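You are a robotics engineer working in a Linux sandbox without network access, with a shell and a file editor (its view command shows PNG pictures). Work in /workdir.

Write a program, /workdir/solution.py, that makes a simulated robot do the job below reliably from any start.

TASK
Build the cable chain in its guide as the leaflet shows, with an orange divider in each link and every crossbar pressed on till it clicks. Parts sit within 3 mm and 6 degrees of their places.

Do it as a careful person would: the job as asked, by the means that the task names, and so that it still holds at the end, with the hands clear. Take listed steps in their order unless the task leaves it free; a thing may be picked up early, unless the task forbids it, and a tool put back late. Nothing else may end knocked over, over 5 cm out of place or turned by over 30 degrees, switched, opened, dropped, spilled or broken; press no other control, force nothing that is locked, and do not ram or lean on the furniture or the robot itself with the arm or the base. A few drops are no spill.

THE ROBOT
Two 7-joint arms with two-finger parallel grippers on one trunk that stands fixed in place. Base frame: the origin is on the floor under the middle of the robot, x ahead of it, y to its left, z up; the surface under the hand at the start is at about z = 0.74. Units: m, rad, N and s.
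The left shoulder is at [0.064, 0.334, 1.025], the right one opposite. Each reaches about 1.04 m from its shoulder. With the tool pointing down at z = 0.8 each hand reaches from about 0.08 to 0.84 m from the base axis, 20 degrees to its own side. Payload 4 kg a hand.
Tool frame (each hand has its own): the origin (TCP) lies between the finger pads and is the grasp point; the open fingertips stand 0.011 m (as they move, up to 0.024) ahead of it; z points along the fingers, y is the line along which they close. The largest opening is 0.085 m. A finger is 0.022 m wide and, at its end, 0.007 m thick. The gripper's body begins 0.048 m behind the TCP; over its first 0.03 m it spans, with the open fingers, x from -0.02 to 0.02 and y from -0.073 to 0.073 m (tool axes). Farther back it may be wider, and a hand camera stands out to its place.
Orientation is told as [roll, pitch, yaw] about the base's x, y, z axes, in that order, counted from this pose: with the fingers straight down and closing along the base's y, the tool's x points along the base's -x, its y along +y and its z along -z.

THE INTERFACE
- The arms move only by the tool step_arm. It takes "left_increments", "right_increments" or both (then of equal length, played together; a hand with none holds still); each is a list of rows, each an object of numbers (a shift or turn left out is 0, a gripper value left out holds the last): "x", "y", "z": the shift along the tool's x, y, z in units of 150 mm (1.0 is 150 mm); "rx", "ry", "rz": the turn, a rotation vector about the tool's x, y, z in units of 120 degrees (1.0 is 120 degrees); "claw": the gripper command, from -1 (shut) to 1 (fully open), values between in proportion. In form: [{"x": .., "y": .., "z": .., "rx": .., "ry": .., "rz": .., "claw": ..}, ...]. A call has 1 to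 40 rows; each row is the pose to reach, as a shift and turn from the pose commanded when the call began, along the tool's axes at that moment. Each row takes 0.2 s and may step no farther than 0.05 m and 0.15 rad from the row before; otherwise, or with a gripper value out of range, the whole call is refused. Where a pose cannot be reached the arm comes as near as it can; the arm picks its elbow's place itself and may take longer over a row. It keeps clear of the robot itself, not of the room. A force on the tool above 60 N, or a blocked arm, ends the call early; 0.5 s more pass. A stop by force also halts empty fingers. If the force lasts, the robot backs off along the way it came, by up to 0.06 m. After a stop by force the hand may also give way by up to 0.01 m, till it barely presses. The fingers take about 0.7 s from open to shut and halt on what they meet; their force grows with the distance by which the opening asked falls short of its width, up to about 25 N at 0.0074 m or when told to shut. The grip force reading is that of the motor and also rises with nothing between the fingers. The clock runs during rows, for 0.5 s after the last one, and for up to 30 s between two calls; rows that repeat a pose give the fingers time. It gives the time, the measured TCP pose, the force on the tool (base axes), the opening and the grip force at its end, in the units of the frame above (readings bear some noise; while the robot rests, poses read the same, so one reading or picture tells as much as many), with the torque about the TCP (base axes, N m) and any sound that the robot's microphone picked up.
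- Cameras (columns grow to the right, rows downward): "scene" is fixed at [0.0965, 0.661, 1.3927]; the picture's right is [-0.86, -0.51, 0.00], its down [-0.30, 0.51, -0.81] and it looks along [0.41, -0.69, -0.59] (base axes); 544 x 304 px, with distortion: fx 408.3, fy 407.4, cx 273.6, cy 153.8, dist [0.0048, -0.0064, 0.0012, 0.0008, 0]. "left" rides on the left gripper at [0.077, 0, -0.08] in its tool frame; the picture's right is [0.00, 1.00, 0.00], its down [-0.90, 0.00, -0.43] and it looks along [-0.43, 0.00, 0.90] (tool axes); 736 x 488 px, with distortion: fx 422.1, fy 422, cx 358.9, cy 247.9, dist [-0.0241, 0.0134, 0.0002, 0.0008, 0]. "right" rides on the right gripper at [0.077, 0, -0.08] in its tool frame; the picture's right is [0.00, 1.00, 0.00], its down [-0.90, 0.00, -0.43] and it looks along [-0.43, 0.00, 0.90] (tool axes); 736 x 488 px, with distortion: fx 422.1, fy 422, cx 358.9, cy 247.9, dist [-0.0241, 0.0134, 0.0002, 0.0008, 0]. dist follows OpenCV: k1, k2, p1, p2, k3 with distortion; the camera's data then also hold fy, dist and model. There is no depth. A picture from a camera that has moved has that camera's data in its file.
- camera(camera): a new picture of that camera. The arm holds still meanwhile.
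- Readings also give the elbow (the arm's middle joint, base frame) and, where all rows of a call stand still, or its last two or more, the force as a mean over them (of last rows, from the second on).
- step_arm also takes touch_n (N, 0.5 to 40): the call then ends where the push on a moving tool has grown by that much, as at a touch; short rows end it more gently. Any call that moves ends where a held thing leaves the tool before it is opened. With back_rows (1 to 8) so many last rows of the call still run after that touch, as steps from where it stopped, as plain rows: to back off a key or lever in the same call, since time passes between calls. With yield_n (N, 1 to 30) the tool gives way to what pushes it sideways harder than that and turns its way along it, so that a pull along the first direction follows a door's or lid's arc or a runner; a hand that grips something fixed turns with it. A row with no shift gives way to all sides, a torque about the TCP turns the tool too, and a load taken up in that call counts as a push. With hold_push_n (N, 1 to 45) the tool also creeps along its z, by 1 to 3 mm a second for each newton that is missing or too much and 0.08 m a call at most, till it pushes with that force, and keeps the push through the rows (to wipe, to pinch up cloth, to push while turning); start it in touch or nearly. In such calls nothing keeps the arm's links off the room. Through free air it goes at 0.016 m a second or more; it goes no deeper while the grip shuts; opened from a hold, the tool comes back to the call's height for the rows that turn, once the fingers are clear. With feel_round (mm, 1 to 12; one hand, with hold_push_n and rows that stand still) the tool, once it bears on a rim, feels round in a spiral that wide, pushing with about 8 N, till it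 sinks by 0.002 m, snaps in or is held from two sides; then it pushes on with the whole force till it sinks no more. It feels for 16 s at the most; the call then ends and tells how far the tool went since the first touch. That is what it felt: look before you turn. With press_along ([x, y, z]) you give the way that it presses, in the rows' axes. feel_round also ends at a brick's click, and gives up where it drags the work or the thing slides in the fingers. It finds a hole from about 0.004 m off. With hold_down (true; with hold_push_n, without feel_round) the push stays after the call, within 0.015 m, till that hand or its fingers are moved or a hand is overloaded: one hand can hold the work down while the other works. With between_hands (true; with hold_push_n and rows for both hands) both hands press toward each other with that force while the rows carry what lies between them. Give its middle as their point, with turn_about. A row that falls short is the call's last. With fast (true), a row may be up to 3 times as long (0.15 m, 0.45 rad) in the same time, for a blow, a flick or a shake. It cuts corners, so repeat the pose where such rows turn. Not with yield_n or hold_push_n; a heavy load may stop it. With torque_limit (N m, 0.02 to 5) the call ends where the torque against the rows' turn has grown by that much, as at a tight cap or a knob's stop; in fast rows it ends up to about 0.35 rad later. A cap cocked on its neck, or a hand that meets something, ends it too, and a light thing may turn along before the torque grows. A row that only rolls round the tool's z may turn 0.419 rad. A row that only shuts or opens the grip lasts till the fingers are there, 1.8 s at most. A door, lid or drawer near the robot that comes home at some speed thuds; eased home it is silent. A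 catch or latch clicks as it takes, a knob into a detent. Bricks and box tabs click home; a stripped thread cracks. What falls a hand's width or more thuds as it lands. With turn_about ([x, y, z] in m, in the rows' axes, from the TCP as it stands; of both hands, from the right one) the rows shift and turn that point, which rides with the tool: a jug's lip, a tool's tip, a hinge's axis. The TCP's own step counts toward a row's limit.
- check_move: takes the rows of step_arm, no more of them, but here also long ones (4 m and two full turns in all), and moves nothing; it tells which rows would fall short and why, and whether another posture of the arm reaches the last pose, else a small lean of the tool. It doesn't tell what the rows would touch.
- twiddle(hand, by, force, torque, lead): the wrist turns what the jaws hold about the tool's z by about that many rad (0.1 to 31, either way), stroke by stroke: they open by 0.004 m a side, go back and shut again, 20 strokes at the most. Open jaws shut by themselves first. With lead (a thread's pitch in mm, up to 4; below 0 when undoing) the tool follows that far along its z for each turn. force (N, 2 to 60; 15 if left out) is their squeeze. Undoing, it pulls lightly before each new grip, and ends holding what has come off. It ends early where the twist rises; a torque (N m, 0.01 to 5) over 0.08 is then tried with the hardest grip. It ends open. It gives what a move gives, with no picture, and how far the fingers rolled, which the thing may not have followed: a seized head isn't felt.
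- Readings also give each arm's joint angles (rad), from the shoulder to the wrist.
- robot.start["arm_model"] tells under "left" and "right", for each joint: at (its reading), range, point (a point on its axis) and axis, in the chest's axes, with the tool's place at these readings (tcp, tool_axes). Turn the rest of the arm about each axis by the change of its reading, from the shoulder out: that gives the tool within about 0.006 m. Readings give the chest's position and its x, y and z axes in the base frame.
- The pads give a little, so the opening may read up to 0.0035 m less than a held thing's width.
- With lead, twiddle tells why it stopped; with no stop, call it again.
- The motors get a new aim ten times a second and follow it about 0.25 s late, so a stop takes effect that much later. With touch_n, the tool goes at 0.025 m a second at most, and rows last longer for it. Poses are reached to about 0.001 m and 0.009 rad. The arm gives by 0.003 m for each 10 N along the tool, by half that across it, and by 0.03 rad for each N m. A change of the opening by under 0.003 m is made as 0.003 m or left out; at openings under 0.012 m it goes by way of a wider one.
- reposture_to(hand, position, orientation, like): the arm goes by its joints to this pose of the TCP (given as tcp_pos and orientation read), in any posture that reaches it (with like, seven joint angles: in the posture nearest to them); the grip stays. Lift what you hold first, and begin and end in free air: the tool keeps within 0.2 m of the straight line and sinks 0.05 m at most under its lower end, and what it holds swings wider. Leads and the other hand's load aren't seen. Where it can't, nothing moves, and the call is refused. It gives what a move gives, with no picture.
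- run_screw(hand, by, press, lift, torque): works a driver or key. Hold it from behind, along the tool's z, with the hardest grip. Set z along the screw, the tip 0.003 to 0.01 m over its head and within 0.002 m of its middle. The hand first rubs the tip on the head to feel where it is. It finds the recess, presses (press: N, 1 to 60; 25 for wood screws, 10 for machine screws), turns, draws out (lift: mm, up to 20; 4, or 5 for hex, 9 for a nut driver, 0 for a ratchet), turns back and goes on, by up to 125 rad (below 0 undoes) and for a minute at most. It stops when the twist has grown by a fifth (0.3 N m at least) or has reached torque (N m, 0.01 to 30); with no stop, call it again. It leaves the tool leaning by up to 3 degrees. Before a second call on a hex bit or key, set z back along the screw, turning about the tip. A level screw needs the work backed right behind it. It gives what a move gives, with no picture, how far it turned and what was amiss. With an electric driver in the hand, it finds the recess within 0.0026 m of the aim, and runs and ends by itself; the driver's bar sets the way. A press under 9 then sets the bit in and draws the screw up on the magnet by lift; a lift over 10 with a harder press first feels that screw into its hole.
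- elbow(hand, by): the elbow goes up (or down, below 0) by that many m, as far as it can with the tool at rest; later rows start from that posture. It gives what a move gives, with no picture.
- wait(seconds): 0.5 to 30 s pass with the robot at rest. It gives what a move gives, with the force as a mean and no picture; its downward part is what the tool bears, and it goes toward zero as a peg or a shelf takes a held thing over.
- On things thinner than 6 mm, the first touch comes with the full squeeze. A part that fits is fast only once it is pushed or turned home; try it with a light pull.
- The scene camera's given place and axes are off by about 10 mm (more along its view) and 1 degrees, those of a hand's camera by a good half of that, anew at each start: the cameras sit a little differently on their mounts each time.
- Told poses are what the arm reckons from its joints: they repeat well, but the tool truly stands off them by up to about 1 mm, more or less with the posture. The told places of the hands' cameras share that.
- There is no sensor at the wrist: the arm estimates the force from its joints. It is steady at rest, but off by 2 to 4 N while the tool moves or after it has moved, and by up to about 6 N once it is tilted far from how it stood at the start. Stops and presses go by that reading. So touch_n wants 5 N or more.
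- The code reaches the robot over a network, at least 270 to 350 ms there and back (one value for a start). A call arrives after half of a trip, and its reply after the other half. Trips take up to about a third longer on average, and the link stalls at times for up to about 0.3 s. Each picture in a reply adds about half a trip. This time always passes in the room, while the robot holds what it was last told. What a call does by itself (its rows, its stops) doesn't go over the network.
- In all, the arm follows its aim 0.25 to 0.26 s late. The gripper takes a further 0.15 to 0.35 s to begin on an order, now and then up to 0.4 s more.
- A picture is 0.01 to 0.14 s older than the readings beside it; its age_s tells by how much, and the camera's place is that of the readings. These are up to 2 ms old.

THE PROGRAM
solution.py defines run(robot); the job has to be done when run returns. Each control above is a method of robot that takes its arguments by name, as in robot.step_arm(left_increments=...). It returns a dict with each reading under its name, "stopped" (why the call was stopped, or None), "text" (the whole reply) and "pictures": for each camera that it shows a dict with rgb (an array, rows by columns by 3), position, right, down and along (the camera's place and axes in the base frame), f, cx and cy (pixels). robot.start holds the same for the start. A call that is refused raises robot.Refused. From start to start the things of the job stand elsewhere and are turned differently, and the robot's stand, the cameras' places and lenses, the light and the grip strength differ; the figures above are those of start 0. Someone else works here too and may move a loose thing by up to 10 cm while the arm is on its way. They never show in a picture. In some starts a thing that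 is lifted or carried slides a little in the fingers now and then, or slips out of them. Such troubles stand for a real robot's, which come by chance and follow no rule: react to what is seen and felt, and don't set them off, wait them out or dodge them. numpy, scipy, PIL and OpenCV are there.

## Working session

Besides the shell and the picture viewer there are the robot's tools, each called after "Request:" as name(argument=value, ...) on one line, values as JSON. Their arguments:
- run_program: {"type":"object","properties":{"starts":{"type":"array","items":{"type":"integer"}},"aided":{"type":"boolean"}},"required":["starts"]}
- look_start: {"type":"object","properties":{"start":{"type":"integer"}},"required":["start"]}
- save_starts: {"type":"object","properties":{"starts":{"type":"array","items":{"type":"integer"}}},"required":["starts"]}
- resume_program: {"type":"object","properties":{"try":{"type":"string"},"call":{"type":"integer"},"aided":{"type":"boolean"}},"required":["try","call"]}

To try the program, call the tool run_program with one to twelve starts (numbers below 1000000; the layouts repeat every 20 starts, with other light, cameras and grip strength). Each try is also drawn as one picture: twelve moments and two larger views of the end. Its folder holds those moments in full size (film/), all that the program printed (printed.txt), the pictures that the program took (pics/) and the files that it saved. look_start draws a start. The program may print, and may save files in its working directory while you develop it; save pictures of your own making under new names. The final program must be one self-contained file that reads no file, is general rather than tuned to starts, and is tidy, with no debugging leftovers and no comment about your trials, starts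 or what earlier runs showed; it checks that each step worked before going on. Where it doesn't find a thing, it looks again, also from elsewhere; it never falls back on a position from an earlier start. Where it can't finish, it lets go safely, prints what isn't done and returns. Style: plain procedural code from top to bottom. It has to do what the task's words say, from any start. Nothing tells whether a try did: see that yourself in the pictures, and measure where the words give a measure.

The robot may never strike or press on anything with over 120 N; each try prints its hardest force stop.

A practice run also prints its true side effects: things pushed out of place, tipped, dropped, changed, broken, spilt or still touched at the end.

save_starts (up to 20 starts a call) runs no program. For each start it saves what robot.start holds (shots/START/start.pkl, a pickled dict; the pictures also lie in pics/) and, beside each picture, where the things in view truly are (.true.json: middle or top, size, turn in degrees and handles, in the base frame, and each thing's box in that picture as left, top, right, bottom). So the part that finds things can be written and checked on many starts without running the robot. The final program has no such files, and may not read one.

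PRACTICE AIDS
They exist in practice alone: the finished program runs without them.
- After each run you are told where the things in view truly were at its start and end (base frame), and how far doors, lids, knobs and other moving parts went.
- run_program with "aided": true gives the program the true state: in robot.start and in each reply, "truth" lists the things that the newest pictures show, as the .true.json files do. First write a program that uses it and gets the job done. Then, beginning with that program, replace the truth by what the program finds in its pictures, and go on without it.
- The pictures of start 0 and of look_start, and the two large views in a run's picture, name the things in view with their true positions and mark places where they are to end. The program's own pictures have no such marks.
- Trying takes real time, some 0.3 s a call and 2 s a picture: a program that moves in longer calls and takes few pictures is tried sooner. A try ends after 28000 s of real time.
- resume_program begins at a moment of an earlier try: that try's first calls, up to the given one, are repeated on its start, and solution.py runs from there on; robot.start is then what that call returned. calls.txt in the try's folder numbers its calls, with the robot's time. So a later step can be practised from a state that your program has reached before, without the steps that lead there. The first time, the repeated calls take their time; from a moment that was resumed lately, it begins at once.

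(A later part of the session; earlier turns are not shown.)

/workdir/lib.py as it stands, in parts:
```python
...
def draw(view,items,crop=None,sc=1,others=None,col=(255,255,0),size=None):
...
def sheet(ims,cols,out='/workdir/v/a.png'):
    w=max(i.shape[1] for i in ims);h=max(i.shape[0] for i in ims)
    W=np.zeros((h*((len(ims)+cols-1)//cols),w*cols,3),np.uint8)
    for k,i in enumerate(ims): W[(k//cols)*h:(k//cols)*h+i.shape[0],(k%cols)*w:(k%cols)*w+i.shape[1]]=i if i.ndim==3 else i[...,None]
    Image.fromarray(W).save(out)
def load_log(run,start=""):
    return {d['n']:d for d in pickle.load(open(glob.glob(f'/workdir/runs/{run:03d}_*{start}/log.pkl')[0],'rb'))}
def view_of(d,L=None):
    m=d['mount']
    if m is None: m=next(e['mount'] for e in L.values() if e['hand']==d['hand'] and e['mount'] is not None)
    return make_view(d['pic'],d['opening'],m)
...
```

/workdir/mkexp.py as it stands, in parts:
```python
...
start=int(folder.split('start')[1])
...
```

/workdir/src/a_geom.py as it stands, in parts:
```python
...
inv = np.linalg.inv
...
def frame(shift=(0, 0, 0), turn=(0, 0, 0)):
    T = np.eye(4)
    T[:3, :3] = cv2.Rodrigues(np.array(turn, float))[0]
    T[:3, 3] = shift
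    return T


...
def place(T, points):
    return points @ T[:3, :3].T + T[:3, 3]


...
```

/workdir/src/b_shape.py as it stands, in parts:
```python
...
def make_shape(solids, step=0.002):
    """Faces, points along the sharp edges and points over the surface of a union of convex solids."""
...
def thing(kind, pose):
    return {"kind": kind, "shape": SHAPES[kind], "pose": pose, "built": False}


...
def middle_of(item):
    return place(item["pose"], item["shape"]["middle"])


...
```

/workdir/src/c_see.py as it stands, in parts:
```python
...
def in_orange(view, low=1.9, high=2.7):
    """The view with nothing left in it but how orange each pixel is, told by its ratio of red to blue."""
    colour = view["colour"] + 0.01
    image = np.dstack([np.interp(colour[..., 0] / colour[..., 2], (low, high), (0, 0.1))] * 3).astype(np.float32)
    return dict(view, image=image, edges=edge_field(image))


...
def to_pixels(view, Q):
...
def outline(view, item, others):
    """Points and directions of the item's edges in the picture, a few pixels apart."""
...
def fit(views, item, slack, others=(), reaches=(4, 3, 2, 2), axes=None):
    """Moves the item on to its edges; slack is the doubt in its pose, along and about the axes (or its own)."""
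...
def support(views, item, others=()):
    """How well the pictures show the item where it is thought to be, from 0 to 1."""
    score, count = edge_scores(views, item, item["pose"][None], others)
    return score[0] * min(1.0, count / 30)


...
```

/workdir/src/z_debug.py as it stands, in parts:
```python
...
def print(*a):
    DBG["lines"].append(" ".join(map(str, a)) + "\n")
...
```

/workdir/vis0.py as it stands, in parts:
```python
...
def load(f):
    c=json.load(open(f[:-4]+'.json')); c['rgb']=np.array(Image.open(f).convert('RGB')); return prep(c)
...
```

Request:
run_program(starts=[62,73,78,65], aided=true)

```text
start 62: the program ran to its end; ended at 1063 s after 386 calls; force stops 0; side effects: none; picture: runs/018_start62/film.png
truly, at the start (base frame, m): chain link middle [0.408, 0.205, 0.757], turned -69.0 degrees; divider middle [0.503, -0.316, 0.763], turned -77.0 degrees; chain link middle [0.431, 0.088, 0.757], turned -3.0 degrees; divider middle [0.544, -0.307, 0.763], turned -77.0 degrees; chain link middle [0.436, -0.006, 0.757], turned -176.0 degrees; divider middle [0.585, -0.297, 0.763], turned -77.0 degrees; chain link middle [0.472, -0.095, 0.757], turned 168.0 degrees; divider middle [0.626, -0.287, 0.763], turned -77.0 degrees; chain link middle [0.409, -0.231, 0.757], turned 160.0 degrees; divider middle [0.667, -0.278, 0.763], turned -77.0 degrees; end bracket middle [0.516, 0.18, 0.757], turned 96.0 degrees; crossbar middle [0.399, -0.396, 0.747], turned -137.0 degrees; crossbar middle [0.619, -0.397, 0.747], turned 50.0 degrees; crossbar middle [0.661, -0.201, 0.748], turned -123.0 degrees; crossbar middle [0.771, -0.398, 0.747], turned 103.0 degrees; crossbar middle [0.467, -0.416, 0.747], turned -14.0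 degrees
truly, at the end (base frame, m): chain link middle [0.603, 0.113, 0.761], turned -90.0 degrees; divider middle [0.503, -0.317, 0.763], turned -77.0 degrees; chain link middle [0.603, 0.057, 0.761], turned -90.0 degrees; divider middle [0.543, -0.307, 0.763], turned -77.0 degrees; chain link middle [0.603, 0.001, 0.761], turned -90.0 degrees; divider middle [0.527, -0.169, 0.755], turned -81.0 degrees; chain link middle [0.603, -0.055, 0.761], turned -90.0 degrees; divider middle [0.603, 0.085, 0.763], turned -90.0 degrees; chain link middle [0.603, -0.11, 0.761], turned -90.0 degrees; divider middle [0.467, 0.0, 0.742], turned -85.0 degrees; end bracket middle [0.603, -0.16, 0.761], turned -90.0 degrees; crossbar middle [0.399, -0.396, 0.747], turned -137.0 degrees; crossbar middle [0.619, -0.397, 0.747], turned 50.0 degrees; crossbar middle [0.488, -0.18, 0.747], turned -123.0 degrees; crossbar middle [0.771, -0.398, 0.747], turned 103.0 degrees; crossbar middle [0.467, -0.416, 0.747], turned -14.0 degrees
divider 1: TEST DROP at row 10/17 [0.51 0.01]
not found: divider
not found: divider
not found: divider
divider 2: TEST DROP at row 5/12 [ 0.52 -0.05]
divider 2: the right arm fell short
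the right arm fell short
the right arm fell short
the right arm fell short
Stopped: the right hand cannot be taken out of the way.
Not done: divider 2, divider 3, divider 4, divider 5, crossbar 1, crossbar 2, crossbar 3, crossbar 4, crossbar 5

start 73: the program ran to its end; ended at 2071 s after 817 calls; force stops 0; side effects: none; picture: runs/018_start73/film.png
truly, at the start (base frame, m): chain link middle [0.408, 0.174, 0.757], turned 173.0 degrees; divider middle [0.499, -0.289, 0.763], turned -86.0 degrees; chain link middle [0.522, 0.108, 0.757], turned 54.0 degrees; divider middle [0.54, -0.286, 0.763], turned -86.0 degrees; chain link middle [0.416, -0.011, 0.757], turned -150.0 degrees; divider middle [0.582, -0.283, 0.763], turned -86.0 degrees; chain link middle [0.427, -0.117, 0.757], turned -17.0 degrees; divider middle [0.624, -0.281, 0.763], turned -86.0 degrees; chain link middle [0.403, -0.21, 0.757], turned -178.0 degrees; divider middle [0.666, -0.278, 0.763], turned -86.0 degrees; end bracket middle [0.477, 0.281, 0.757], turned -26.0 degrees; crossbar middle [0.585, -0.43, 0.747], turned 27.0 degrees; crossbar middle [0.782, -0.368, 0.747], turned 154.0 degrees; crossbar middle [0.694, -0.379, 0.747], turned -13.0 degrees; crossbar middle [0.511, -0.408, 0.747], turned -176.0 degrees; crossbar middle [0.71, -0.143, 0.747], turned -10.0 degrees
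truly, at the end (base frame, m): chain link middle [0.604, -0.112, 0.761], turned -90.0 degrees; divider middle [0.479, -0.224, 0.742], turned -87.0 degrees; chain link middle [0.603, 0.112, 0.761], turned -90.0 degrees; divider middle [0.603, 0.027, 0.763], turned -90.0 degrees; chain link middle [0.604, 0.056, 0.761], turned -90.0 degrees; divider middle [0.571, -0.325, 0.742], turned -7.0 degrees; chain link middle [0.604, 0.0, 0.761], turned -90.0 degrees; divider middle [0.603, 0.084, 0.763], turned -90.0 degrees; chain link middle [0.604, -0.056, 0.761], turned -90.0 degrees; divider middle [0.6, -0.282, 0.755], turned -81.0 degrees; end bracket middle [0.604, -0.163, 0.761], turned -90.0 degrees; crossbar middle [0.585, -0.43, 0.747], turned 27.0 degrees; crossbar middle [0.782, -0.368, 0.747], turned 154.0 degrees; crossbar middle [0.694, -0.379, 0.747], turned -13.0 degrees; crossbar middle [0.511, -0.408, 0.747], turned -176.0 degrees; crossbar middle [0.71, -0.143, 0.747], turned -10.0 degrees
truly, parts that move: brown mailer right back ear turns from 90 (shut) to 0 (open) degrees: 0 at the start, 0 to 0 on the way, 0 at the end; brown mailer right lid wing turns from 90 (shut) to 0 (open) degrees: 0 at the start, 0 to 0 on the way, 0 at the end; brown mailer right inner wall turns from 90 (shut) to 0 (open) degrees: 0 at the start, 0 to 0 on the way, 0 at the end; brown mailer right wall top turns from 90 (shut) to 0 (open) degrees: 0 at the start, 0 to 0 on the way, 0 at the end
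link 1: the link does not go in
link 1: the link does not go in
divider 1: TEST DROP at row 1/17 [ 0.55 -0.28]
not found: divider
not found: divider
not found: divider
divider 1: the divider has slipped
not found: divider
not found: divider
not found: divider
divider 2: TEST DROP at row 0/12 [ 0.53 -0.23]
not found: divider
not found: divider
not found: divider, divider
divider 3: TEST DROP at row 0/10 [ 0.5  -0.22]
not found: divider, divider, divider
not found: divider, divider
not found: divider, divider, divider
Stopped: no divider can be reached.
Not done: divider 3, divider 4, divider 5, crossbar 1, crossbar 2, crossbar 3, crossbar 4, crossbar 5

start 78: the program ran to its end; ended at 885 s after 306 calls; force stops 0; side effects: none; picture: runs/018_start78/film.png
truly, at the start (base frame, m): chain link middle [0.484, 0.31, 0.757], turned -170.0 degrees; divider middle [0.367, -0.277, 0.763], turned -87.0 degrees; chain link middle [0.382, 0.091, 0.757], turned 16.0 degrees; divider middle [0.409, -0.275, 0.763], turned -87.0 degrees; chain link middle [0.35, -0.063, 0.757], turned -166.0 degrees; divider middle [0.451, -0.272, 0.763], turned -87.0 degrees; chain link middle [0.384, -0.173, 0.757], turned -77.0 degrees; divider middle [0.493, -0.27, 0.763], turned -87.0 degrees; chain link middle [0.291, -0.207, 0.757], turned 80.0 degrees; divider middle [0.535, -0.267, 0.763], turned -87.0 degrees; end bracket middle [0.645, 0.223, 0.757], turned 20.0 degrees; crossbar middle [0.607, -0.237, 0.747], turned 176.0 degrees; crossbar middle [0.656, -0.356, 0.747], turned -1.0 degrees; crossbar middle [0.548, -0.42, 0.747], turned -134.0 degrees; crossbar middle [0.295, -0.372, 0.747], turned -62.0 degrees; crossbar middle [0.397, -0.364, 0.747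], turned -22.0 degrees
truly, at the end (base frame, m): chain link middle [0.503, 0.112, 0.761], turned -90.0 degrees; divider middle [0.367, -0.277, 0.763], turned -87.0 degrees; chain link middle [0.504, 0.056, 0.761], turned -90.0 degrees; divider middle [0.409, -0.275, 0.763], turned -87.0 degrees; chain link middle [0.504, -0.001, 0.761], turned -90.0 degrees; divider middle [0.451, -0.272, 0.763], turned -87.0 degrees; chain link middle [0.503, -0.057, 0.761], turned -90.0 degrees; divider middle [0.493, -0.27, 0.763], turned -87.0 degrees; chain link middle [0.504, -0.113, 0.761], turned -90.0 degrees; divider middle [0.353, -0.011, 0.755], turned -145.0 degrees; end bracket middle [0.504, -0.163, 0.761], turned -90.0 degrees; crossbar middle [0.607, -0.237, 0.747], turned 176.0 degrees; crossbar middle [0.656, -0.356, 0.747], turned -1.0 degrees; crossbar middle [0.548, -0.42, 0.747], turned -134.0 degrees; crossbar middle [0.295, -0.372, 0.747], turned -62.0 degrees; crossbar middle [0.397, -0.364, 0.747], turned -22.0 degrees
truly, parts that move: brown mailer right inner wall turns from 90 (shut) to 0 (open) degrees: 0 at the start, 0 to 0 on the way, 0 at the end; brown mailer right outer wall turns from 90 (shut) to 0 (open) degrees: -0 at the start, -0 to -0 on the way, -0 at the end
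cked (arm near the robot's body); the commanded pose is now the measured one
the left arm was stopped: stopped in row 1 (left hand): the arm was blocked (arm near the robot's body); the commanded pose is now the measured one
the left arm was stopped: stopped in row 1 (left hand): the arm was blocked (arm near the robot's body); the commanded pose is now the measured one
the left arm was stopped: stopped in row 1 (left hand): the arm was blocked (arm near the robot's body); the commanded pose is now the measured one
Stopped: the left hand cannot be taken out of the way.
Not done: divider 1, divider 2, divider 3, divider 4, divider 5, crossbar 1, crossbar 2, crossbar 3, crossbar 4, crossbar 5

start 65: the program ran to its end; ended at 516 s after 189 calls; force stops 0; side effects: none; picture: runs/018_start65/film.png
truly, at the start (base frame, m): chain link middle [0.529, 0.082, 0.757], turned 100.0 degrees; divider middle [0.517, -0.272, 0.763], turned -87.0 degrees; chain link middle [0.567, 0.276, 0.757], turned 77.0 degrees; divider middle [0.559, -0.27, 0.763], turned -87.0 degrees; chain link middle [0.502, -0.024, 0.757], turned 174.0 degrees; divider middle [0.601, -0.268, 0.763], turned -87.0 degrees; chain link middle [0.472, -0.132, 0.757], turned 132.0 degrees; divider middle [0.643, -0.266, 0.763], turned -87.0 degrees; chain link middle [0.72, 0.04, 0.757], turned 99.0 degrees; divider middle [0.685, -0.264, 0.763], turned -87.0 degrees; end bracket middle [0.779, 0.255, 0.757], turned -151.0 degrees; crossbar middle [0.62, -0.353, 0.747], turned 68.0 degrees; crossbar middle [0.448, -0.294, 0.747], turned 21.0 degrees; crossbar middle [0.482, -0.399, 0.747], turned -33.0 degrees; crossbar middle [0.745, -0.398, 0.747], turned -52.0 degrees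; crossbar middle [0.735, -0.187, 0.747], turned 162.0 degrees
truly, at the end (base frame, m): chain link middle [0.654, 0.001, 0.761], turned -90.0 degrees; chain link middle [0.653, 0.113, 0.761], turned -90.0 degrees; chain link middle [0.653, -0.055, 0.761], turned -90.0 degrees; chain link middle [0.653, -0.11, 0.761], turned -90.0 degrees; chain link middle [0.653, 0.057, 0.761], turned -90.0 degrees; end bracket middle [0.653, -0.161, 0.761], turned -90.0 degrees; crossbar middle [0.62, -0.353, 0.747], turned 68.0 degrees; crossbar middle [0.448, -0.294, 0.747], turned 21.0 degrees; crossbar middle [0.482, -0.399, 0.747], turned -33.0 degrees; crossbar middle [0.735, -0.187, 0.747], turned 162.0 degrees; divider rest middle [0.601, -0.268, 0.748], turned -87.0 degrees; chain leaflet middle [0.901, -0.051, 0.873], turned -98.0 degrees; oak sample middle [0.508, 0.44, 0.748], turned -4.0 degrees; brown mailer right inner wall middle [0.548, 0.544, 0.741], turned to 0.0 degrees (shut 90.0, open 0.0); walnut sample middle [0.648, 0.44, 0.748], turned 3.0 degrees
truly, parts that move: brown mailer right inner wall turns from 90 (shut) to 0 (open) degrees: 0 at the start, 0 to 0 on the way, 0 at the end
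link 2: the link is no longer where it was
end bracket 1: the right arm was stopped: stopped in row 12 (right hand): the arm was blocked (upper arm on something outside); the commanded pose is now the measured one
the right arm has no free way
the right arm has no free way
the right arm was stopped: stopped in row 4 (right hand): the arm was blocked (upper arm on something outside); the commanded pose is now the measured one
Stopped: the right hand cannot be taken out of the way.
Not done: end bracket 1, divider 1, divider 2, divider 3, divider 4, divider 5, crossbar 1, crossbar 2, crossbar 3, crossbar 4, crossbar 5
```

```bash
cd /workdir; tail -32 runs/018_start65/full.txt | cut -c1-190; tail -12 runs/018_start65/calls.txt | cut -c1-260
```

```text
   feel 8 short 1.5 off [0.44 0.07] F [0.5, 2.1, 1.5]  
  #34 seated 0.58 [ 0.25 -0.17  0.03  0.08 -0.13 -0.2 ]
== t367 link at [0.53 0.08] left lean -8 build
  #35 spot True [-0.32 -0.12  0.14] 0.55
   feel 8 short -0.2 off [0.13 0.49] F [-1.3, 1.7, 2.3]  
  #36 held [-0.2  -0.06  0.48 -0.19 -0.14  0.16] 0.6 0.0579
   seat [ 0.05  0.38  1.65 -0.   -0.    0.  ]
   feel 8 short 1.4 off [ 0.39 -0.16] F [-0.8, 4.3, 5.1]  
  #37 seated 0.60 [-0.01  0.62  0.2   0.02  0.06  0.12]
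== t408 link at [ 0.5  -0.02] right lean -0 build
  #38 spot True [ 0.73 -0.24 -0.  ] 0.64
   feel 8 short -0.1 off [-0.02 -0.15] F [0.7, 2.2, 1.7]  
  #39 held [-0.39  0.01  0.14 -0.02  0.32  0.07] 0.56 0.0579
   seat [ 0.35 -0.12 -0.46 -0.   -0.    0.  ]
   feel 8 short 2.3 off [ 0.33 -0.49] F [-0.2, 0.5, 6.0]  
  #40 seated 0.56 [ 0.06  0.22 -0.14 -0.12  0.37 -0.04]
== t445 link at [ 0.47 -0.13] right lean 0 build
  #41 spot True [ 0.35  0.11 -0.03] 0.66
   feel 8 short 0.1 off [-0.23  0.15] F [-0.4, 1.3, 2.0]  
  #42 held [-1.87  0.04 -3.42  0.1   5.42  0.05] 0.56 0.0579
   seat [ 0.48  0.44 -0.21 -0.   -0.    0.  ]
   feel 8 short 1.8 off [-0.41  0.36] F [0.3, 4.6, 3.5] stop 
  #43 seated 0.56 [-0.72 -0.47 -0.23 -0.05  0.37 -0.37]
== t484 end bracket at [0.78 0.25] right lean -45 build
  #44 spot True [ 1.63 -0.26 -0.17] 0.73
   feel 8 short 0.1 off [-0.06  0.24] F [2.3, 1.4, 1.3]  
end bracket 1: the right arm was stopped: stopped in row 12 (right hand): the arm was blocked (upper arm on something outside); the commanded pose is now the measured one
the right arm has no free way
the right arm has no free way
the right arm was stopped: stopped in row 4 (right hand): the arm was blocked (upper arm on something outside); the commanded pose is now the measured one
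Stopped: the right hand cannot be taken out of the way.
Not done: end bracket 1, divider 1, divider 2, divider 3, divider 4, divider 5, crossbar 1, crossbar 2, crossbar 3, crossbar 4, crossbar 5
178 488.8 s reposture_to
179 493.1 s step_arm
180 493.4 s camera
181 495.0 s step_arm
182 500.4 s step_arm
183 502.5 s step_arm
184 504.5 s step_arm
185 508.6 s step_arm
186 510.0 s step_arm
187 511.7 s step_arm
188 513.4 s step_arm
189 515.8 s step_arm
```

View /workdir/runs/018_start65/film.png

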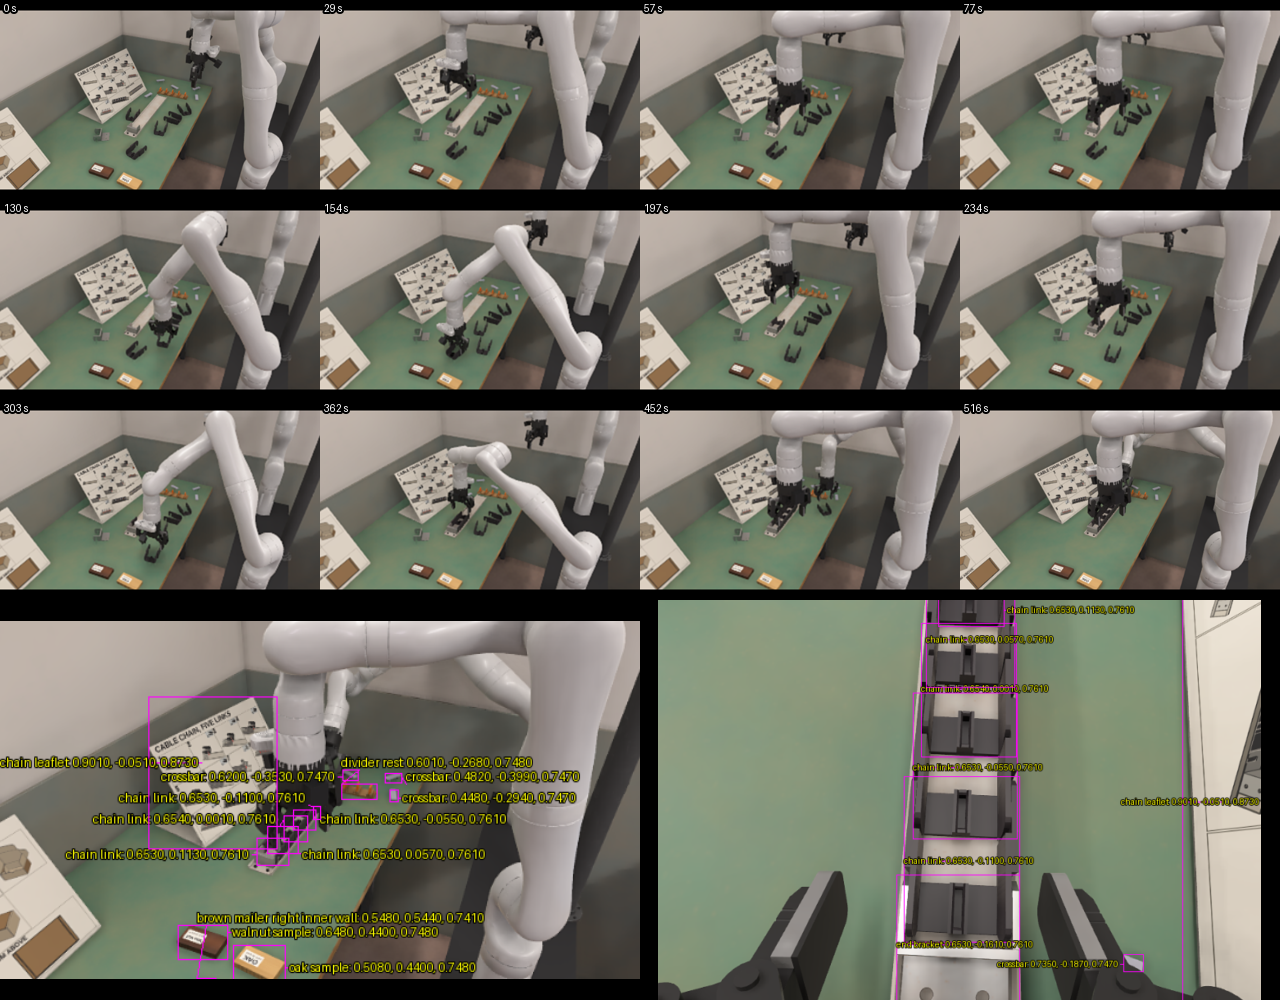

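```bash
cd /workdir && grep -v "^   \(feel\|seat\)" runs/018_start62/full.txt | sed -n '/t[0-9]* divider/,$p' | cut -c1-170 | head -70
```

```text
== t390 divider at [ 0.67 -0.28] right lean -8 build
  #31 spot True [-0.37 -0.34  0.03] 0.75
divider 1: TEST DROP at row 10/17 [0.51 0.01]
stock ends at 42 missing ['divider'] wall -0.485
  #42 anyhow divider 11v 0.64 [0.526, -0.074, 0.742] tilt 90 true off [-0.37  0.69  0.  ] tilt 90
  #46 anyhow divider 4v 0.84 [0.526, -0.074, 0.742] tilt 90 true off [-0.28  0.84  0.  ] tilt 90
   chamfer: tilt 90 z-axis [ 0.99  0.1  -0.  ]
== t534 divider at [ 0.51 -0.08] right lean -0 move w20 tilt 90>90 lean>-0 to [ 0.45 -0.  ]
  #47 spot True [ 0. -0.  0.] 0.81
   grip 0.0199
stock ends at 58 missing ['divider'] wall -0.485
not found: divider
stock ends at 69 missing ['divider'] wall -0.485
not found: divider
stock ends at 80 missing ['divider'] wall -0.485
not found: divider
== t787 divider at [ 0.63 -0.29] right lean -8 build
  #81 spot True [-0.07  0.23  0.05] 0.76
  #82 held [-1.3  -0.35  0.02  0.   -0.31  0.09] 0.72 0.004
  #83 seated 0.75 [ 1.16  0.19  1.4   0.27 -0.19 -0.12]
== t835 divider at [ 0.58 -0.3 ] right lean -0 build
  #84 spot True [ 0.03  0.23 -0.01] 0.73
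divider 2: TEST DROP at row 5/12 [ 0.52 -0.05]
stock ends at 95 missing ['divider', 'divider'] wall -0.485
  #95 anyhow divider 11v 0.57 [0.467, 0.001, 0.742] tilt 90 true off [-0.15  0.91  0.  ] tilt 90
  #95 anyhow divider 11v 0.50 [0.527, -0.169, 0.755] tilt 180 true off [-0.33 -0.06 -0.5 ] tilt 0
  #99 anyhow divider 4v 0.85 [0.467, 0.001, 0.742] tilt 90 true off [0.48 0.58 0.  ] tilt 90
   chamfer: tilt 90 z-axis [-1.  -0.1  0. ]
  #99 anyhow divider 11v 0.50 [0.527, -0.169, 0.755] tilt 180 true off [-0.33 -0.06 -0.5 ] tilt 0
  #103 anyhow divider 4v 0.78 [0.527, -0.169, 0.755] tilt 180 true off [ 0.1  -0.02 -0.5 ] tilt 0
   chamfer: tilt 180 z-axis [ 0.  0. -1.]
== t1022 divider at [0.48 0.  ] right lean 45 turn w20 tilt 90>0 lean>-45 to [ 0.47 -0.  ]
divider 2: the right arm fell short
the right arm fell short
the right arm fell short
the right arm fell short
Stopped: the right hand cannot be taken out of the way.
Not done: divider 2, divider 3, divider 4, divider 5, crossbar 1, crossbar 2, crossbar 3, crossbar 4, crossbar 5
```

```bash
cd /workdir && grep -v "^   \(feel\|seat\)" runs/018_start78/full.txt | sed -n '/t[0-9]* divider/,$p' | cut -c1-210 | head -30; echo; head -60 runs/018_start73/full.txt | cut -c1-150
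```

```text
== t348 divider at [ 0.54 -0.27] right lean 0 build
  #30 spot True [ 0.01 -0.04 -0.06] 0.69
divider 1: TEST DROP at row 8/15 [0.41 0.01]
stock ends at 41 missing ['divider'] wall -0.488
  #41 anyhow divider 11v 0.61 [0.408, -0.088, 0.755] tilt 180 true off [ 0.17 -1.47 -0.5 ] tilt 0
  #45 anyhow divider 4v 0.80 [0.409, -0.088, 0.755] tilt 180 true off [ 0.88 -0.61 -0.5 ] tilt 0
   chamfer: tilt 180 z-axis [ 0.  0. -1.]
== t490 divider at [ 0.41 -0.09] right lean 37 turn w20 tilt 180>90 lean>-53 to [ 0.38 -0.07]
  #46 spot True [-0.  0.  0.] 0.77
   grip 0.02
stock ends at 57 missing ['divider'] wall -0.488
  #57 anyhow divider 11v 0.74 [0.39, -0.081, 0.742] tilt 90 true off [-0.73 -1.25  0.  ] tilt 90
  #61 anyhow divider 4v 0.86 [0.391, -0.08, 0.742] tilt 90 true off [ 0.13 -0.45  0.01] tilt 90
   chamfer: tilt 90 z-axis [-0.73  0.69  0.  ]
== t653 divider at [ 0.4  -0.09] right lean -45 turn w20 tilt 90>0 lean>45 to [ 0.39 -0.  ]
  #62 spot True [0. 0. 0.] 0.73
   grip 0.02
stock ends at 73 missing ['divider'] wall -0.488
  #73 anyhow divider 11v 0.68 [0.401, 0.002, 0.75] tilt 90 true off [ 0.06 -0.58  0.  ] tilt 90
  #77 anyhow divider 4v 0.82 [0.401, 0.003, 0.75] tilt 90 true off [-0.37 -0.36  0.  ] tilt 90
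   chamfer: tilt 90 z-axis [-1.    0.03  0.  ]
== t821 divider at [0.42 0.  ] left lean -45 turn w4 tilt 90>0 lean>45 to [0.39 0.  ]
  #78 spot True [ 0.  0. -0.] 0.73
   grip 0.004
divider 1: the left arm was stopped: stopped in row 1 (left hand): the arm was blocked (arm near the robot's body); the commanded pose is now the measured one
the left arm was stopped: stopped in row 1 (left hand): the arm was blocked (arm near the robot's body); the commanded pose is now the measured one
the left arm was stopped: stopped in row 1 (left hand): the arm was blocked (arm near the robot's body); the commanded pose is now the measured one
the left arm was stopped: stopped in row 1 (left hand): the arm was blocked (arm near the robot's body); the commanded pose is now the measured one
Stopped: the left hand cannot be taken out of the way.
Not done: divider 1, divider 2, divider 3, divider 4, divider 5, crossbar 1, crossbar 2, crossbar 3, crossbar 4, crossbar 5

stock ends at 11 missing [] wall -0.485
stock ends at 11 missing [] wall -0.485
== t83 link at [0.41 0.17] left lean -0 build
  #12 spot True [-0.35  0.23 -0.  ] 0.64
   feel 8 short -0.4 off [-0.11 -0.07] F [0.5, -1.0, -0.3]  
  #13 held [ 0.37  0.05  0.14  0.12  0.01 -0.11] 0.64 0.058
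   seat [ 0.25  0.21  0.13  0.    0.   -0.  ]
   feel 8 short 13.2 off [-0.05  0.14] F [-0.2, 0.7, 2.0] stop 
   feel 8 short 13.3 off [0.45 0.14] F [0.6, -0.6, 1.6] stop 
   feel 8 short 13.2 off [-0.45  0.44] F [0.4, 0.3, 1.0] stop 
   feel 8 short 13.1 off [0.05 0.24] F [0.3, -0.6, 1.5] stop 
   feel 8 short 13.1 off [0.65 0.24] F [0.5, -1.2, 0.8] stop 
   feel 8 short 12.9 off [-1.15  0.04] F [-0.8, -0.9, 1.4] stop 
   feel 8 short 12.9 off [ 0.35 -0.16] F [0.8, -0.7, 1.0] stop 
   feel 8 short 13.1 off [-0.05 -0.16] F [0.2, 0.0, 0.7] stop 
   feel 8 short 13.0 off [0.25 0.14] F [-0.9, 0.1, 1.3] stop 
   feel 8 short 12.9 off [-0.55  0.04] F [0.7, -0.4, 2.3] stop 
   feel 8 short 13.2 off [0.55 0.04] F [1.4, -0.8, 1.2] stop 
   feel 8 short 12.7 off [-1.25  0.34] F [-1.7, 1.8, 0.3] stop 
link 1: the link does not go in
   feel 7 short 3.4 off [0.39 0.33] F [-0.9, -1.6, 1.1] stop 
stock ends at 24 missing ['link'] wall -0.485
  #24 anyhow link 11v 0.56 [0.409, 0.174, 0.757] tilt 0 true off [-0.23 -0.26  0.01] tilt 0
  #28 anyhow link 4v 0.41 [0.415, 0.117, 0.76] tilt 4 true off [-0.27  1.79  3.28] tilt 0
== t311 link at [0.42 0.12] left lean -4 turn w58 tilt 4>0 lean>-0 to [0.41 0.16]
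  #29 spot True [-0. -0.  0.] 0.24
   feel 8 short -0.2 off [-0.31  0.07] F [2.3, -0.9, -0.1]  
   grip 0.0585
   feel 7 short 9.2 off [ 0.01 -0.09] F [1.8, -1.0, 0.7] stop 
stock ends at 40 missing ['link'] wall -0.485
  #40 anyhow link 11v 0.56 [0.413, 0.161, 0.757] tilt 0 true off [-0.23 -0.14  0.01] tilt 0
  #44 anyhow link 4v 0.66 [0.413, 0.161, 0.757] tilt 0 true off [-0.24 -0.26  0.  ] tilt 0
== t459 link at [0.41 0.16] left lean -0 build
  #45 spot True [-0.13 -0.25  0.  ] 0.64
   feel 8 short 0.0 off [-0.2   0.13] F [1.3, -0.6, -1.0]  
  #46 held [ 0.19  0.05  0.4   0.09 -0.13 -0.04] 0.63 0.058
   seat [ 0.42  0.01  0.6   0.    0.   -0.  ]
   feel 8 short 12.9 off [0.07 0.57] F [-0.7, -0.1, 0.8] stop 
   feel 8 short 12.8 off [0.57 0.17] F [0.6, -1.3, 0.2] stop 
   feel 8 short 12.7 off [-0.33  0.37] F [-1.3, 0.3, 0.9] stop 
   feel 8 short 12.8 off [0.17 0.37] F [-0.7, -0.2, 1.4] stop 
   feel 8 short 12.7 off [0.47 0.47] F [0.4, 1.0, 1.9] stop 
   feel 8 short 12.9 off [-0.73  0.37] F [-0.9, -0.1, 1.4] stop 
   feel 8 short 12.9 off [ 0.47 -0.03] F [0.9, -0.8, 0.9] stop 
   feel 8 short 13.0 off [-0.13  0.07] F [-0.5, 0.2, -1.2] stop 
   feel 8 short 12.8 off [0.27 0.17] F [0.9, -1.3, 1.8] stop 
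   feel 8 short 12.7 off [-0.63  0.57] F [0.5, -0.7, 0.1] stop 
   feel 8 short 12.9 off [0.77 0.27] F [1.6, -0.3, 1.1] stop 
   feel 8 short 13.0 off [-1.03  0.37] F [-1.7, 0.1, 1.1] stop 
link 1: the link does not go in
   feel 7 short 2.8 off [ 0.2  -0.17] F [1.4, -0.2, 0.0] stop 
stock ends at 57 missing ['link'] wall -0.485
  #57 anyhow link 11v 0.59 [0.413, 0.16, 0.757] tilt 0 true off [-0.06 -0.6   0.  ] tilt 0
  #61 anyhow link 4v 0.68 [0.413, 0.161, 0.757] tilt 0 true off [ 0.02 -0.45  0.01] tilt 0
== t675 link at [0.52 0.11] left lean 0 build
  #62 spot True [-0.32  0.06  0.08] 0.6
   feel 8 short -0.4 off [-0.22  0.31] F [1.5, -1.3, 0.3]  
  #63 held [ 0.09  0.09 -0.1   0.16 -0.22  0.08] 0.63 0.058
   seat [ 0.25  0.05  0.57  0.    0.   -0.  ]
   feel 8 short 34.6 off [ 0.23 -0.75] F [-1.9, -0.7, -0.4] stop 
```

```bash
cd /workdir && cat mkexp.py | head -40; ls runs/018_start65 runs/018_start65/pics | head -20; head -c 600 k1.py; python - <<'E'
import pickle,numpy as np
s=pickle.load(open('/workdir/shots/5/start.pkl','rb'))
np.set_printoptions(precision=3,suppress=True,linewidth=160)
for h in('left','right'):
    m=s['arm_model'][h]; print(h,np.array(m['range']).T,np.array(m['point']),m['tcp'],sep='\n')
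E
```

```text
"""mkexp.py RUN PICTURE_NO body.py : builds solution.py with the logged state as literals"""
from lib import *
run,n,body=int(sys.argv[1]),int(sys.argv[2]),sys.argv[3]
L=load_log(run); d=L[n]
folder=glob.glob(f'/workdir/runs/{run:03d}_*')[0]
call=[l for l in open(folder+'/calls.txt') if 'camera' in l][n-1].split()[0]
start=int(folder.split('start')[1])
st=pickle.load(open(f'shots/{start%20}/start.pkl','rb'))
mounts={e['hand']:e['mount'].tolist() for e in L.values() if e['mount'] is not None}
src=''.join(open(f).read() for f in sorted(glob.glob('/workdir/src/[a-z]*.py')))
src+=f'''
def restore(robot):
    cell=new_cell({ {k:st[k] for k in ('arm_model','chest axes','chest position')} !r})
    cell.update(robot=robot,reply=robot.start,held=None)
    cell['aim']={{h:measured(cell,h) for h in HANDS}}
    cell['mounts']={{h:np.array(m) for h,m in {mounts!r}.items()}}
    cell['things']=[dict(thing(k,np.array(P)),built=b) for k,P,b in {[(k,P.tolist(),b) for k,P,b in d['things']]!r}]
    return cell
NOTES={[(x[0],x[1],*[np.array(y).tolist() for y in x[2:]]) for x in d['notes']]!r}
'''+open(body).read()
open('solution.py','w').write(src); print('resume',folder.split('/')[-1],'call',int(call)-1)
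runs/018_start65:
calls.txt
film
film.png
full.txt
log.pkl
pics
printed.txt
solution.py

runs/018_start65/pics:
000_left.json
000_left.png
000_right.json
000_right.png
000_scene.json
000_scene.png
012_left.json
012_left.png
014_left.json
import pickle,re,numpy as np
from vis0 import *
st=pickle.load(open('shots/0/start.pkl','rb'))
def fk(h,q):
    m=st['arm_model'][h]; R=np.eye(3); t=np.array(st['chest position']); A=[];P=[]
    for a,p,d in zip(np.array(m['axis']),np.array(m['point']),q-np.array(m['at'])):
        A.append(R@a);P.append(R@p+t); r=Rot.from_rotvec(a/np.linalg.norm(a)*d).as_matrix(); t=t+R@(p-r@p); R=R@r
    T=np.eye(4);T[:3,:3]=R@Rot.from_matrix(np.array(m['tool_axes']).T).as_matrix();T[:3,3]=R@m['tcp']+t
    return T,np.array(A),np.array(P)
def follow(h,q,T1,W=np.ones(7)):
    T0=fk(h,q)[0]; w=Rot.from_matrix(left
[[-3.054 -2.199 -3.054  0.035 -3.054 -2.042 -3.054]
 [ 3.054  2.199  3.054  2.531  3.054  2.042  3.054]]
[[ 0.06   0.33  -0.128]
 [ 0.063  0.334  0.   ]
 [ 0.121  0.301  0.2  ]
 [ 0.171  0.259  0.4  ]
 [ 0.305  0.104  0.36 ]
 [ 0.376  0.028  0.339]
 [ 0.376  0.028  0.172]]
[0.376, 0.0278, 0.0297]
right
[[-3.054 -2.199 -3.054  0.035 -3.054 -2.042 -3.054]
 [ 3.054  2.199  3.054  2.531  3.054  2.042  3.054]]
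[[ 0.06  -0.33  -0.128]
 [ 0.063 -0.334  0.   ]
 [ 0.144 -0.285  0.188]
 [ 0.225 -0.225  0.373]
 [ 0.407 -0.325  0.363]
 [ 0.499 -0.379  0.359]
 [ 0.499 -0.379  0.192]]
[0.4998, -0.3786, 0.0498]
```

```bash
cd /workdir && cat > /tmp/s.py <<'E'
import sys; sys.path.insert(0,'/workdir')
from lib import *
ims=[]
for st,ns in ((78,(42,43,44,45)),(62,(100,101,102,103)),(62,(43,44,45,46))):
    L=load_log(18,st); it=[thing(k[1],k[2]) for k in L[ns[-1]]['notes'] if k[0]=='hunt' and k[3]==4][0]
    for n in ns:
        v=view_of(L[n],L); u=to_pixels(v,place(inv(v['camera']),middle_of(it))).astype(int)
        ims.append(draw(v,[],(max(u[0]-50,0),max(u[1]-50,0),u[0]+50,u[1]+50),3.6))
sheet(ims,4)
E
python /tmp/s.py
```

```text
(no output)
```

View /workdir/v/a.png

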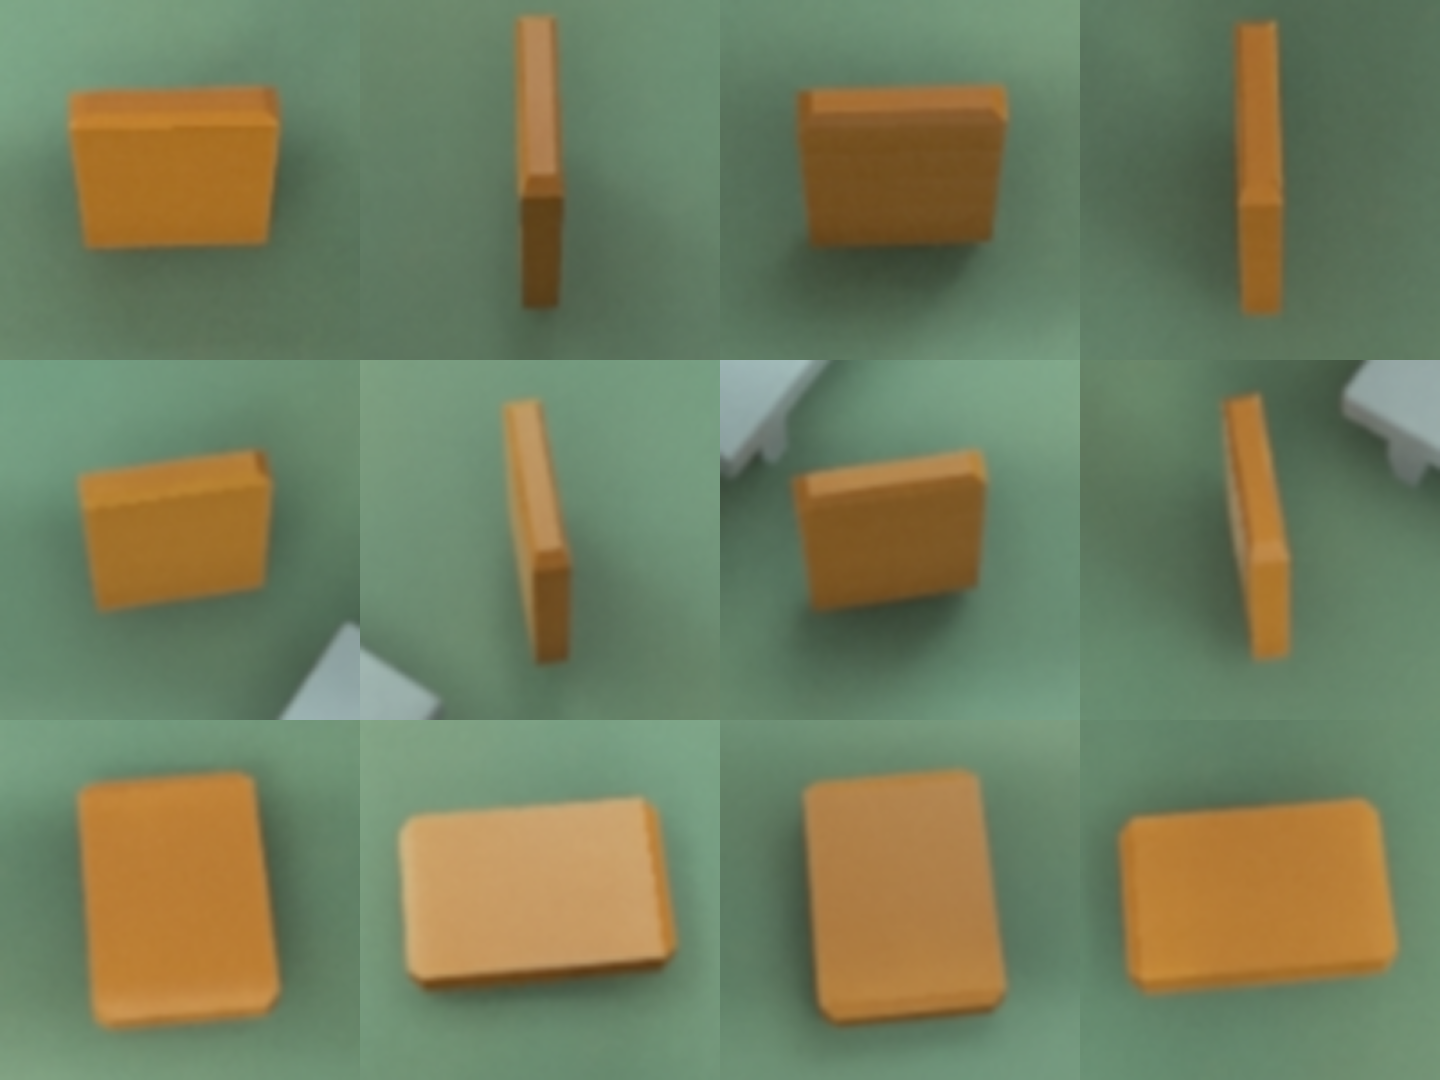

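```bash
cd /workdir && cat > /tmp/s.py <<'E'
import sys; sys.path.insert(0,'/workdir')
from lib import *
sets=[]
for st,ns in ((78,(42,43,44,45)),(62,(100,101,102,103)),(62,(43,44,45,46)),(78,(58,59,60,61)),(78,(74,75,76,77))):
    L=load_log(18,st); it=[thing(k[1],k[2]) for k in L[ns[-1]]['notes'] if k[0]=='hunt' and k[3]==4][0]
    sets.append(([view_of(L[n],L) for n in ns],it['pose']))
def shape(h,c,b,w=10):
    return make_shape([[(x*a,y*t,z) for x in(-1,1) for y in(-1,1) for a,t,z in ((w-c,2-b,0),(w,2,c),(w,2,h-c),(w-c,2-b,h))]],0.001)
for h,c,b,w in [(29,1.5,0,10),(30,1.5,0,10),(30,1.5,.5,10),(30,1.5,1,10),(30,1.5,1.3,10),(30,1,1,10),(30,1.2,1.2,10),(30,2,1,10),(29.5,1.5,1,10),(30.5,1.5,1,10),(30,1.5,1,9.75),(30,1.5,1,10.25)]:
    S=[]
    for V,P in sets:
        s=0
        for v in V:
            it=dict(thing('divider',P@frame((0,0,(29-h)/2000))),shape=shape(h,c,b,w)); fit([v],it,[0.001]*3+[0.005]*3); s+=support([in_orange(v,1.1,2.5)],it)*len(outline(v,it,[])[0])**0+support([v],it)
        S.append(s/8)
    print(h,c,b,w,np.round(S,3),np.mean(S).round(3))
E
python /tmp/s.py
```

```text
29 1.5 0 10 [0.621 0.62  0.627 0.605 0.559] 0.607
30 1.5 0 10 [0.581 0.59  0.612 0.599 0.553] 0.587
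30 1.5 0.5 10 [0.598 0.599 0.635 0.62  0.548] 0.6
30 1.5 1 10 [0.58  0.582 0.571 0.558 0.508] 0.56
30 1.5 1.3 10 [0.556 0.565 0.577 0.567 0.492] 0.552
30 1 1 10 [0.572 0.578 0.587 0.563 0.519] 0.564
30 1.2 1.2 10 [0.556 0.564 0.583 0.571 0.504] 0.555
30 2 1 10 [0.551 0.562 0.591 0.595 0.502] 0.56
29.5 1.5 1 10 [0.578 0.581 0.561 0.551 0.505] 0.555
30.5 1.5 1 10 [0.578 0.579 0.565 0.567 0.501] 0.558
30 1.5 1 9.75 [0.573 0.576 0.548 0.541 0.508] 0.549
30 1.5 1 10.25 [0.576 0.579 0.573 0.558 0.506] 0.558
```

```bash
cd /workdir && sed -n 11,40p k1.py; grep -c . runs/018_start65/calls.txt; sed -n 172,182p runs/018_start65/calls.txt; grep -n "reposture" runs/018_start62/calls.txt | tail -2; grep -n "reposture" runs/018_start78/calls.txt | tail -1
```

```text
    T0=fk(h,q)[0]; w=Rot.from_matrix(T1[:3,:3]@T0[:3,:3].T).as_rotvec()
    for s in np.linspace(0,1,41)[1:]:
        for it in range(2):
            T,A,P=fk(h,q); J=np.vstack([np.cross(A,T[:3,3]-P).T,A.T])
            e=np.r_[T0[:3,3]+(T1[:3,3]-T0[:3,3])*s-T[:3,3],Rot.from_matrix(Rot.from_rotvec(w*s).as_matrix()@T0[:3,:3]@T[:3,:3].T).as_rotvec()]
            q=q+W*(np.linalg.pinv(J*W)@e)
    return q
for run in ('002','006','003'):
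  last={h:np.array(st[h+'_joint angles']) for h in('left','right')}
  for n,l in enumerate(open(f'runs/{run}_start0/printed.txt')):
    m=re.match(r'(left|right) t .* to \[(.*?)\] err \[(.*?)\].* J (\[.*?\])',l)
    if not m or (run=='003' and not 19<n<34): 
        if m: last[m[1]]=np.array(eval(m[4]))
        continue
    h=m[1];q=np.array(eval(m[4])); T=fk(h,q)[0]; p=np.array(m[2].split(),float)+np.array(m[3].split(),float)/1000
    g=follow(h,last[h],T)
    print(h,'fk',((T[:3,3]-p)*1000).round(1),'dq',(q-last[h]).round(2)[[0,2,4,6]],'pred err',(q-g).round(2)[[0,2,4,6]]); last[h]=q
189
172 473.9 s step_arm
173 475.3 s step_arm
174 477.1 s step_arm
175 478.4 s step_arm
176 478.7 s camera
177 483.6 s step_arm
178 488.8 s reposture_to
179 493.1 s step_arm
180 493.4 s camera
181 495.0 s step_arm
182 500.4 s step_arm
366:366 997.5 s reposture_to
377:377 1043.9 s reposture_to
289:289 847.4 s reposture_to
```

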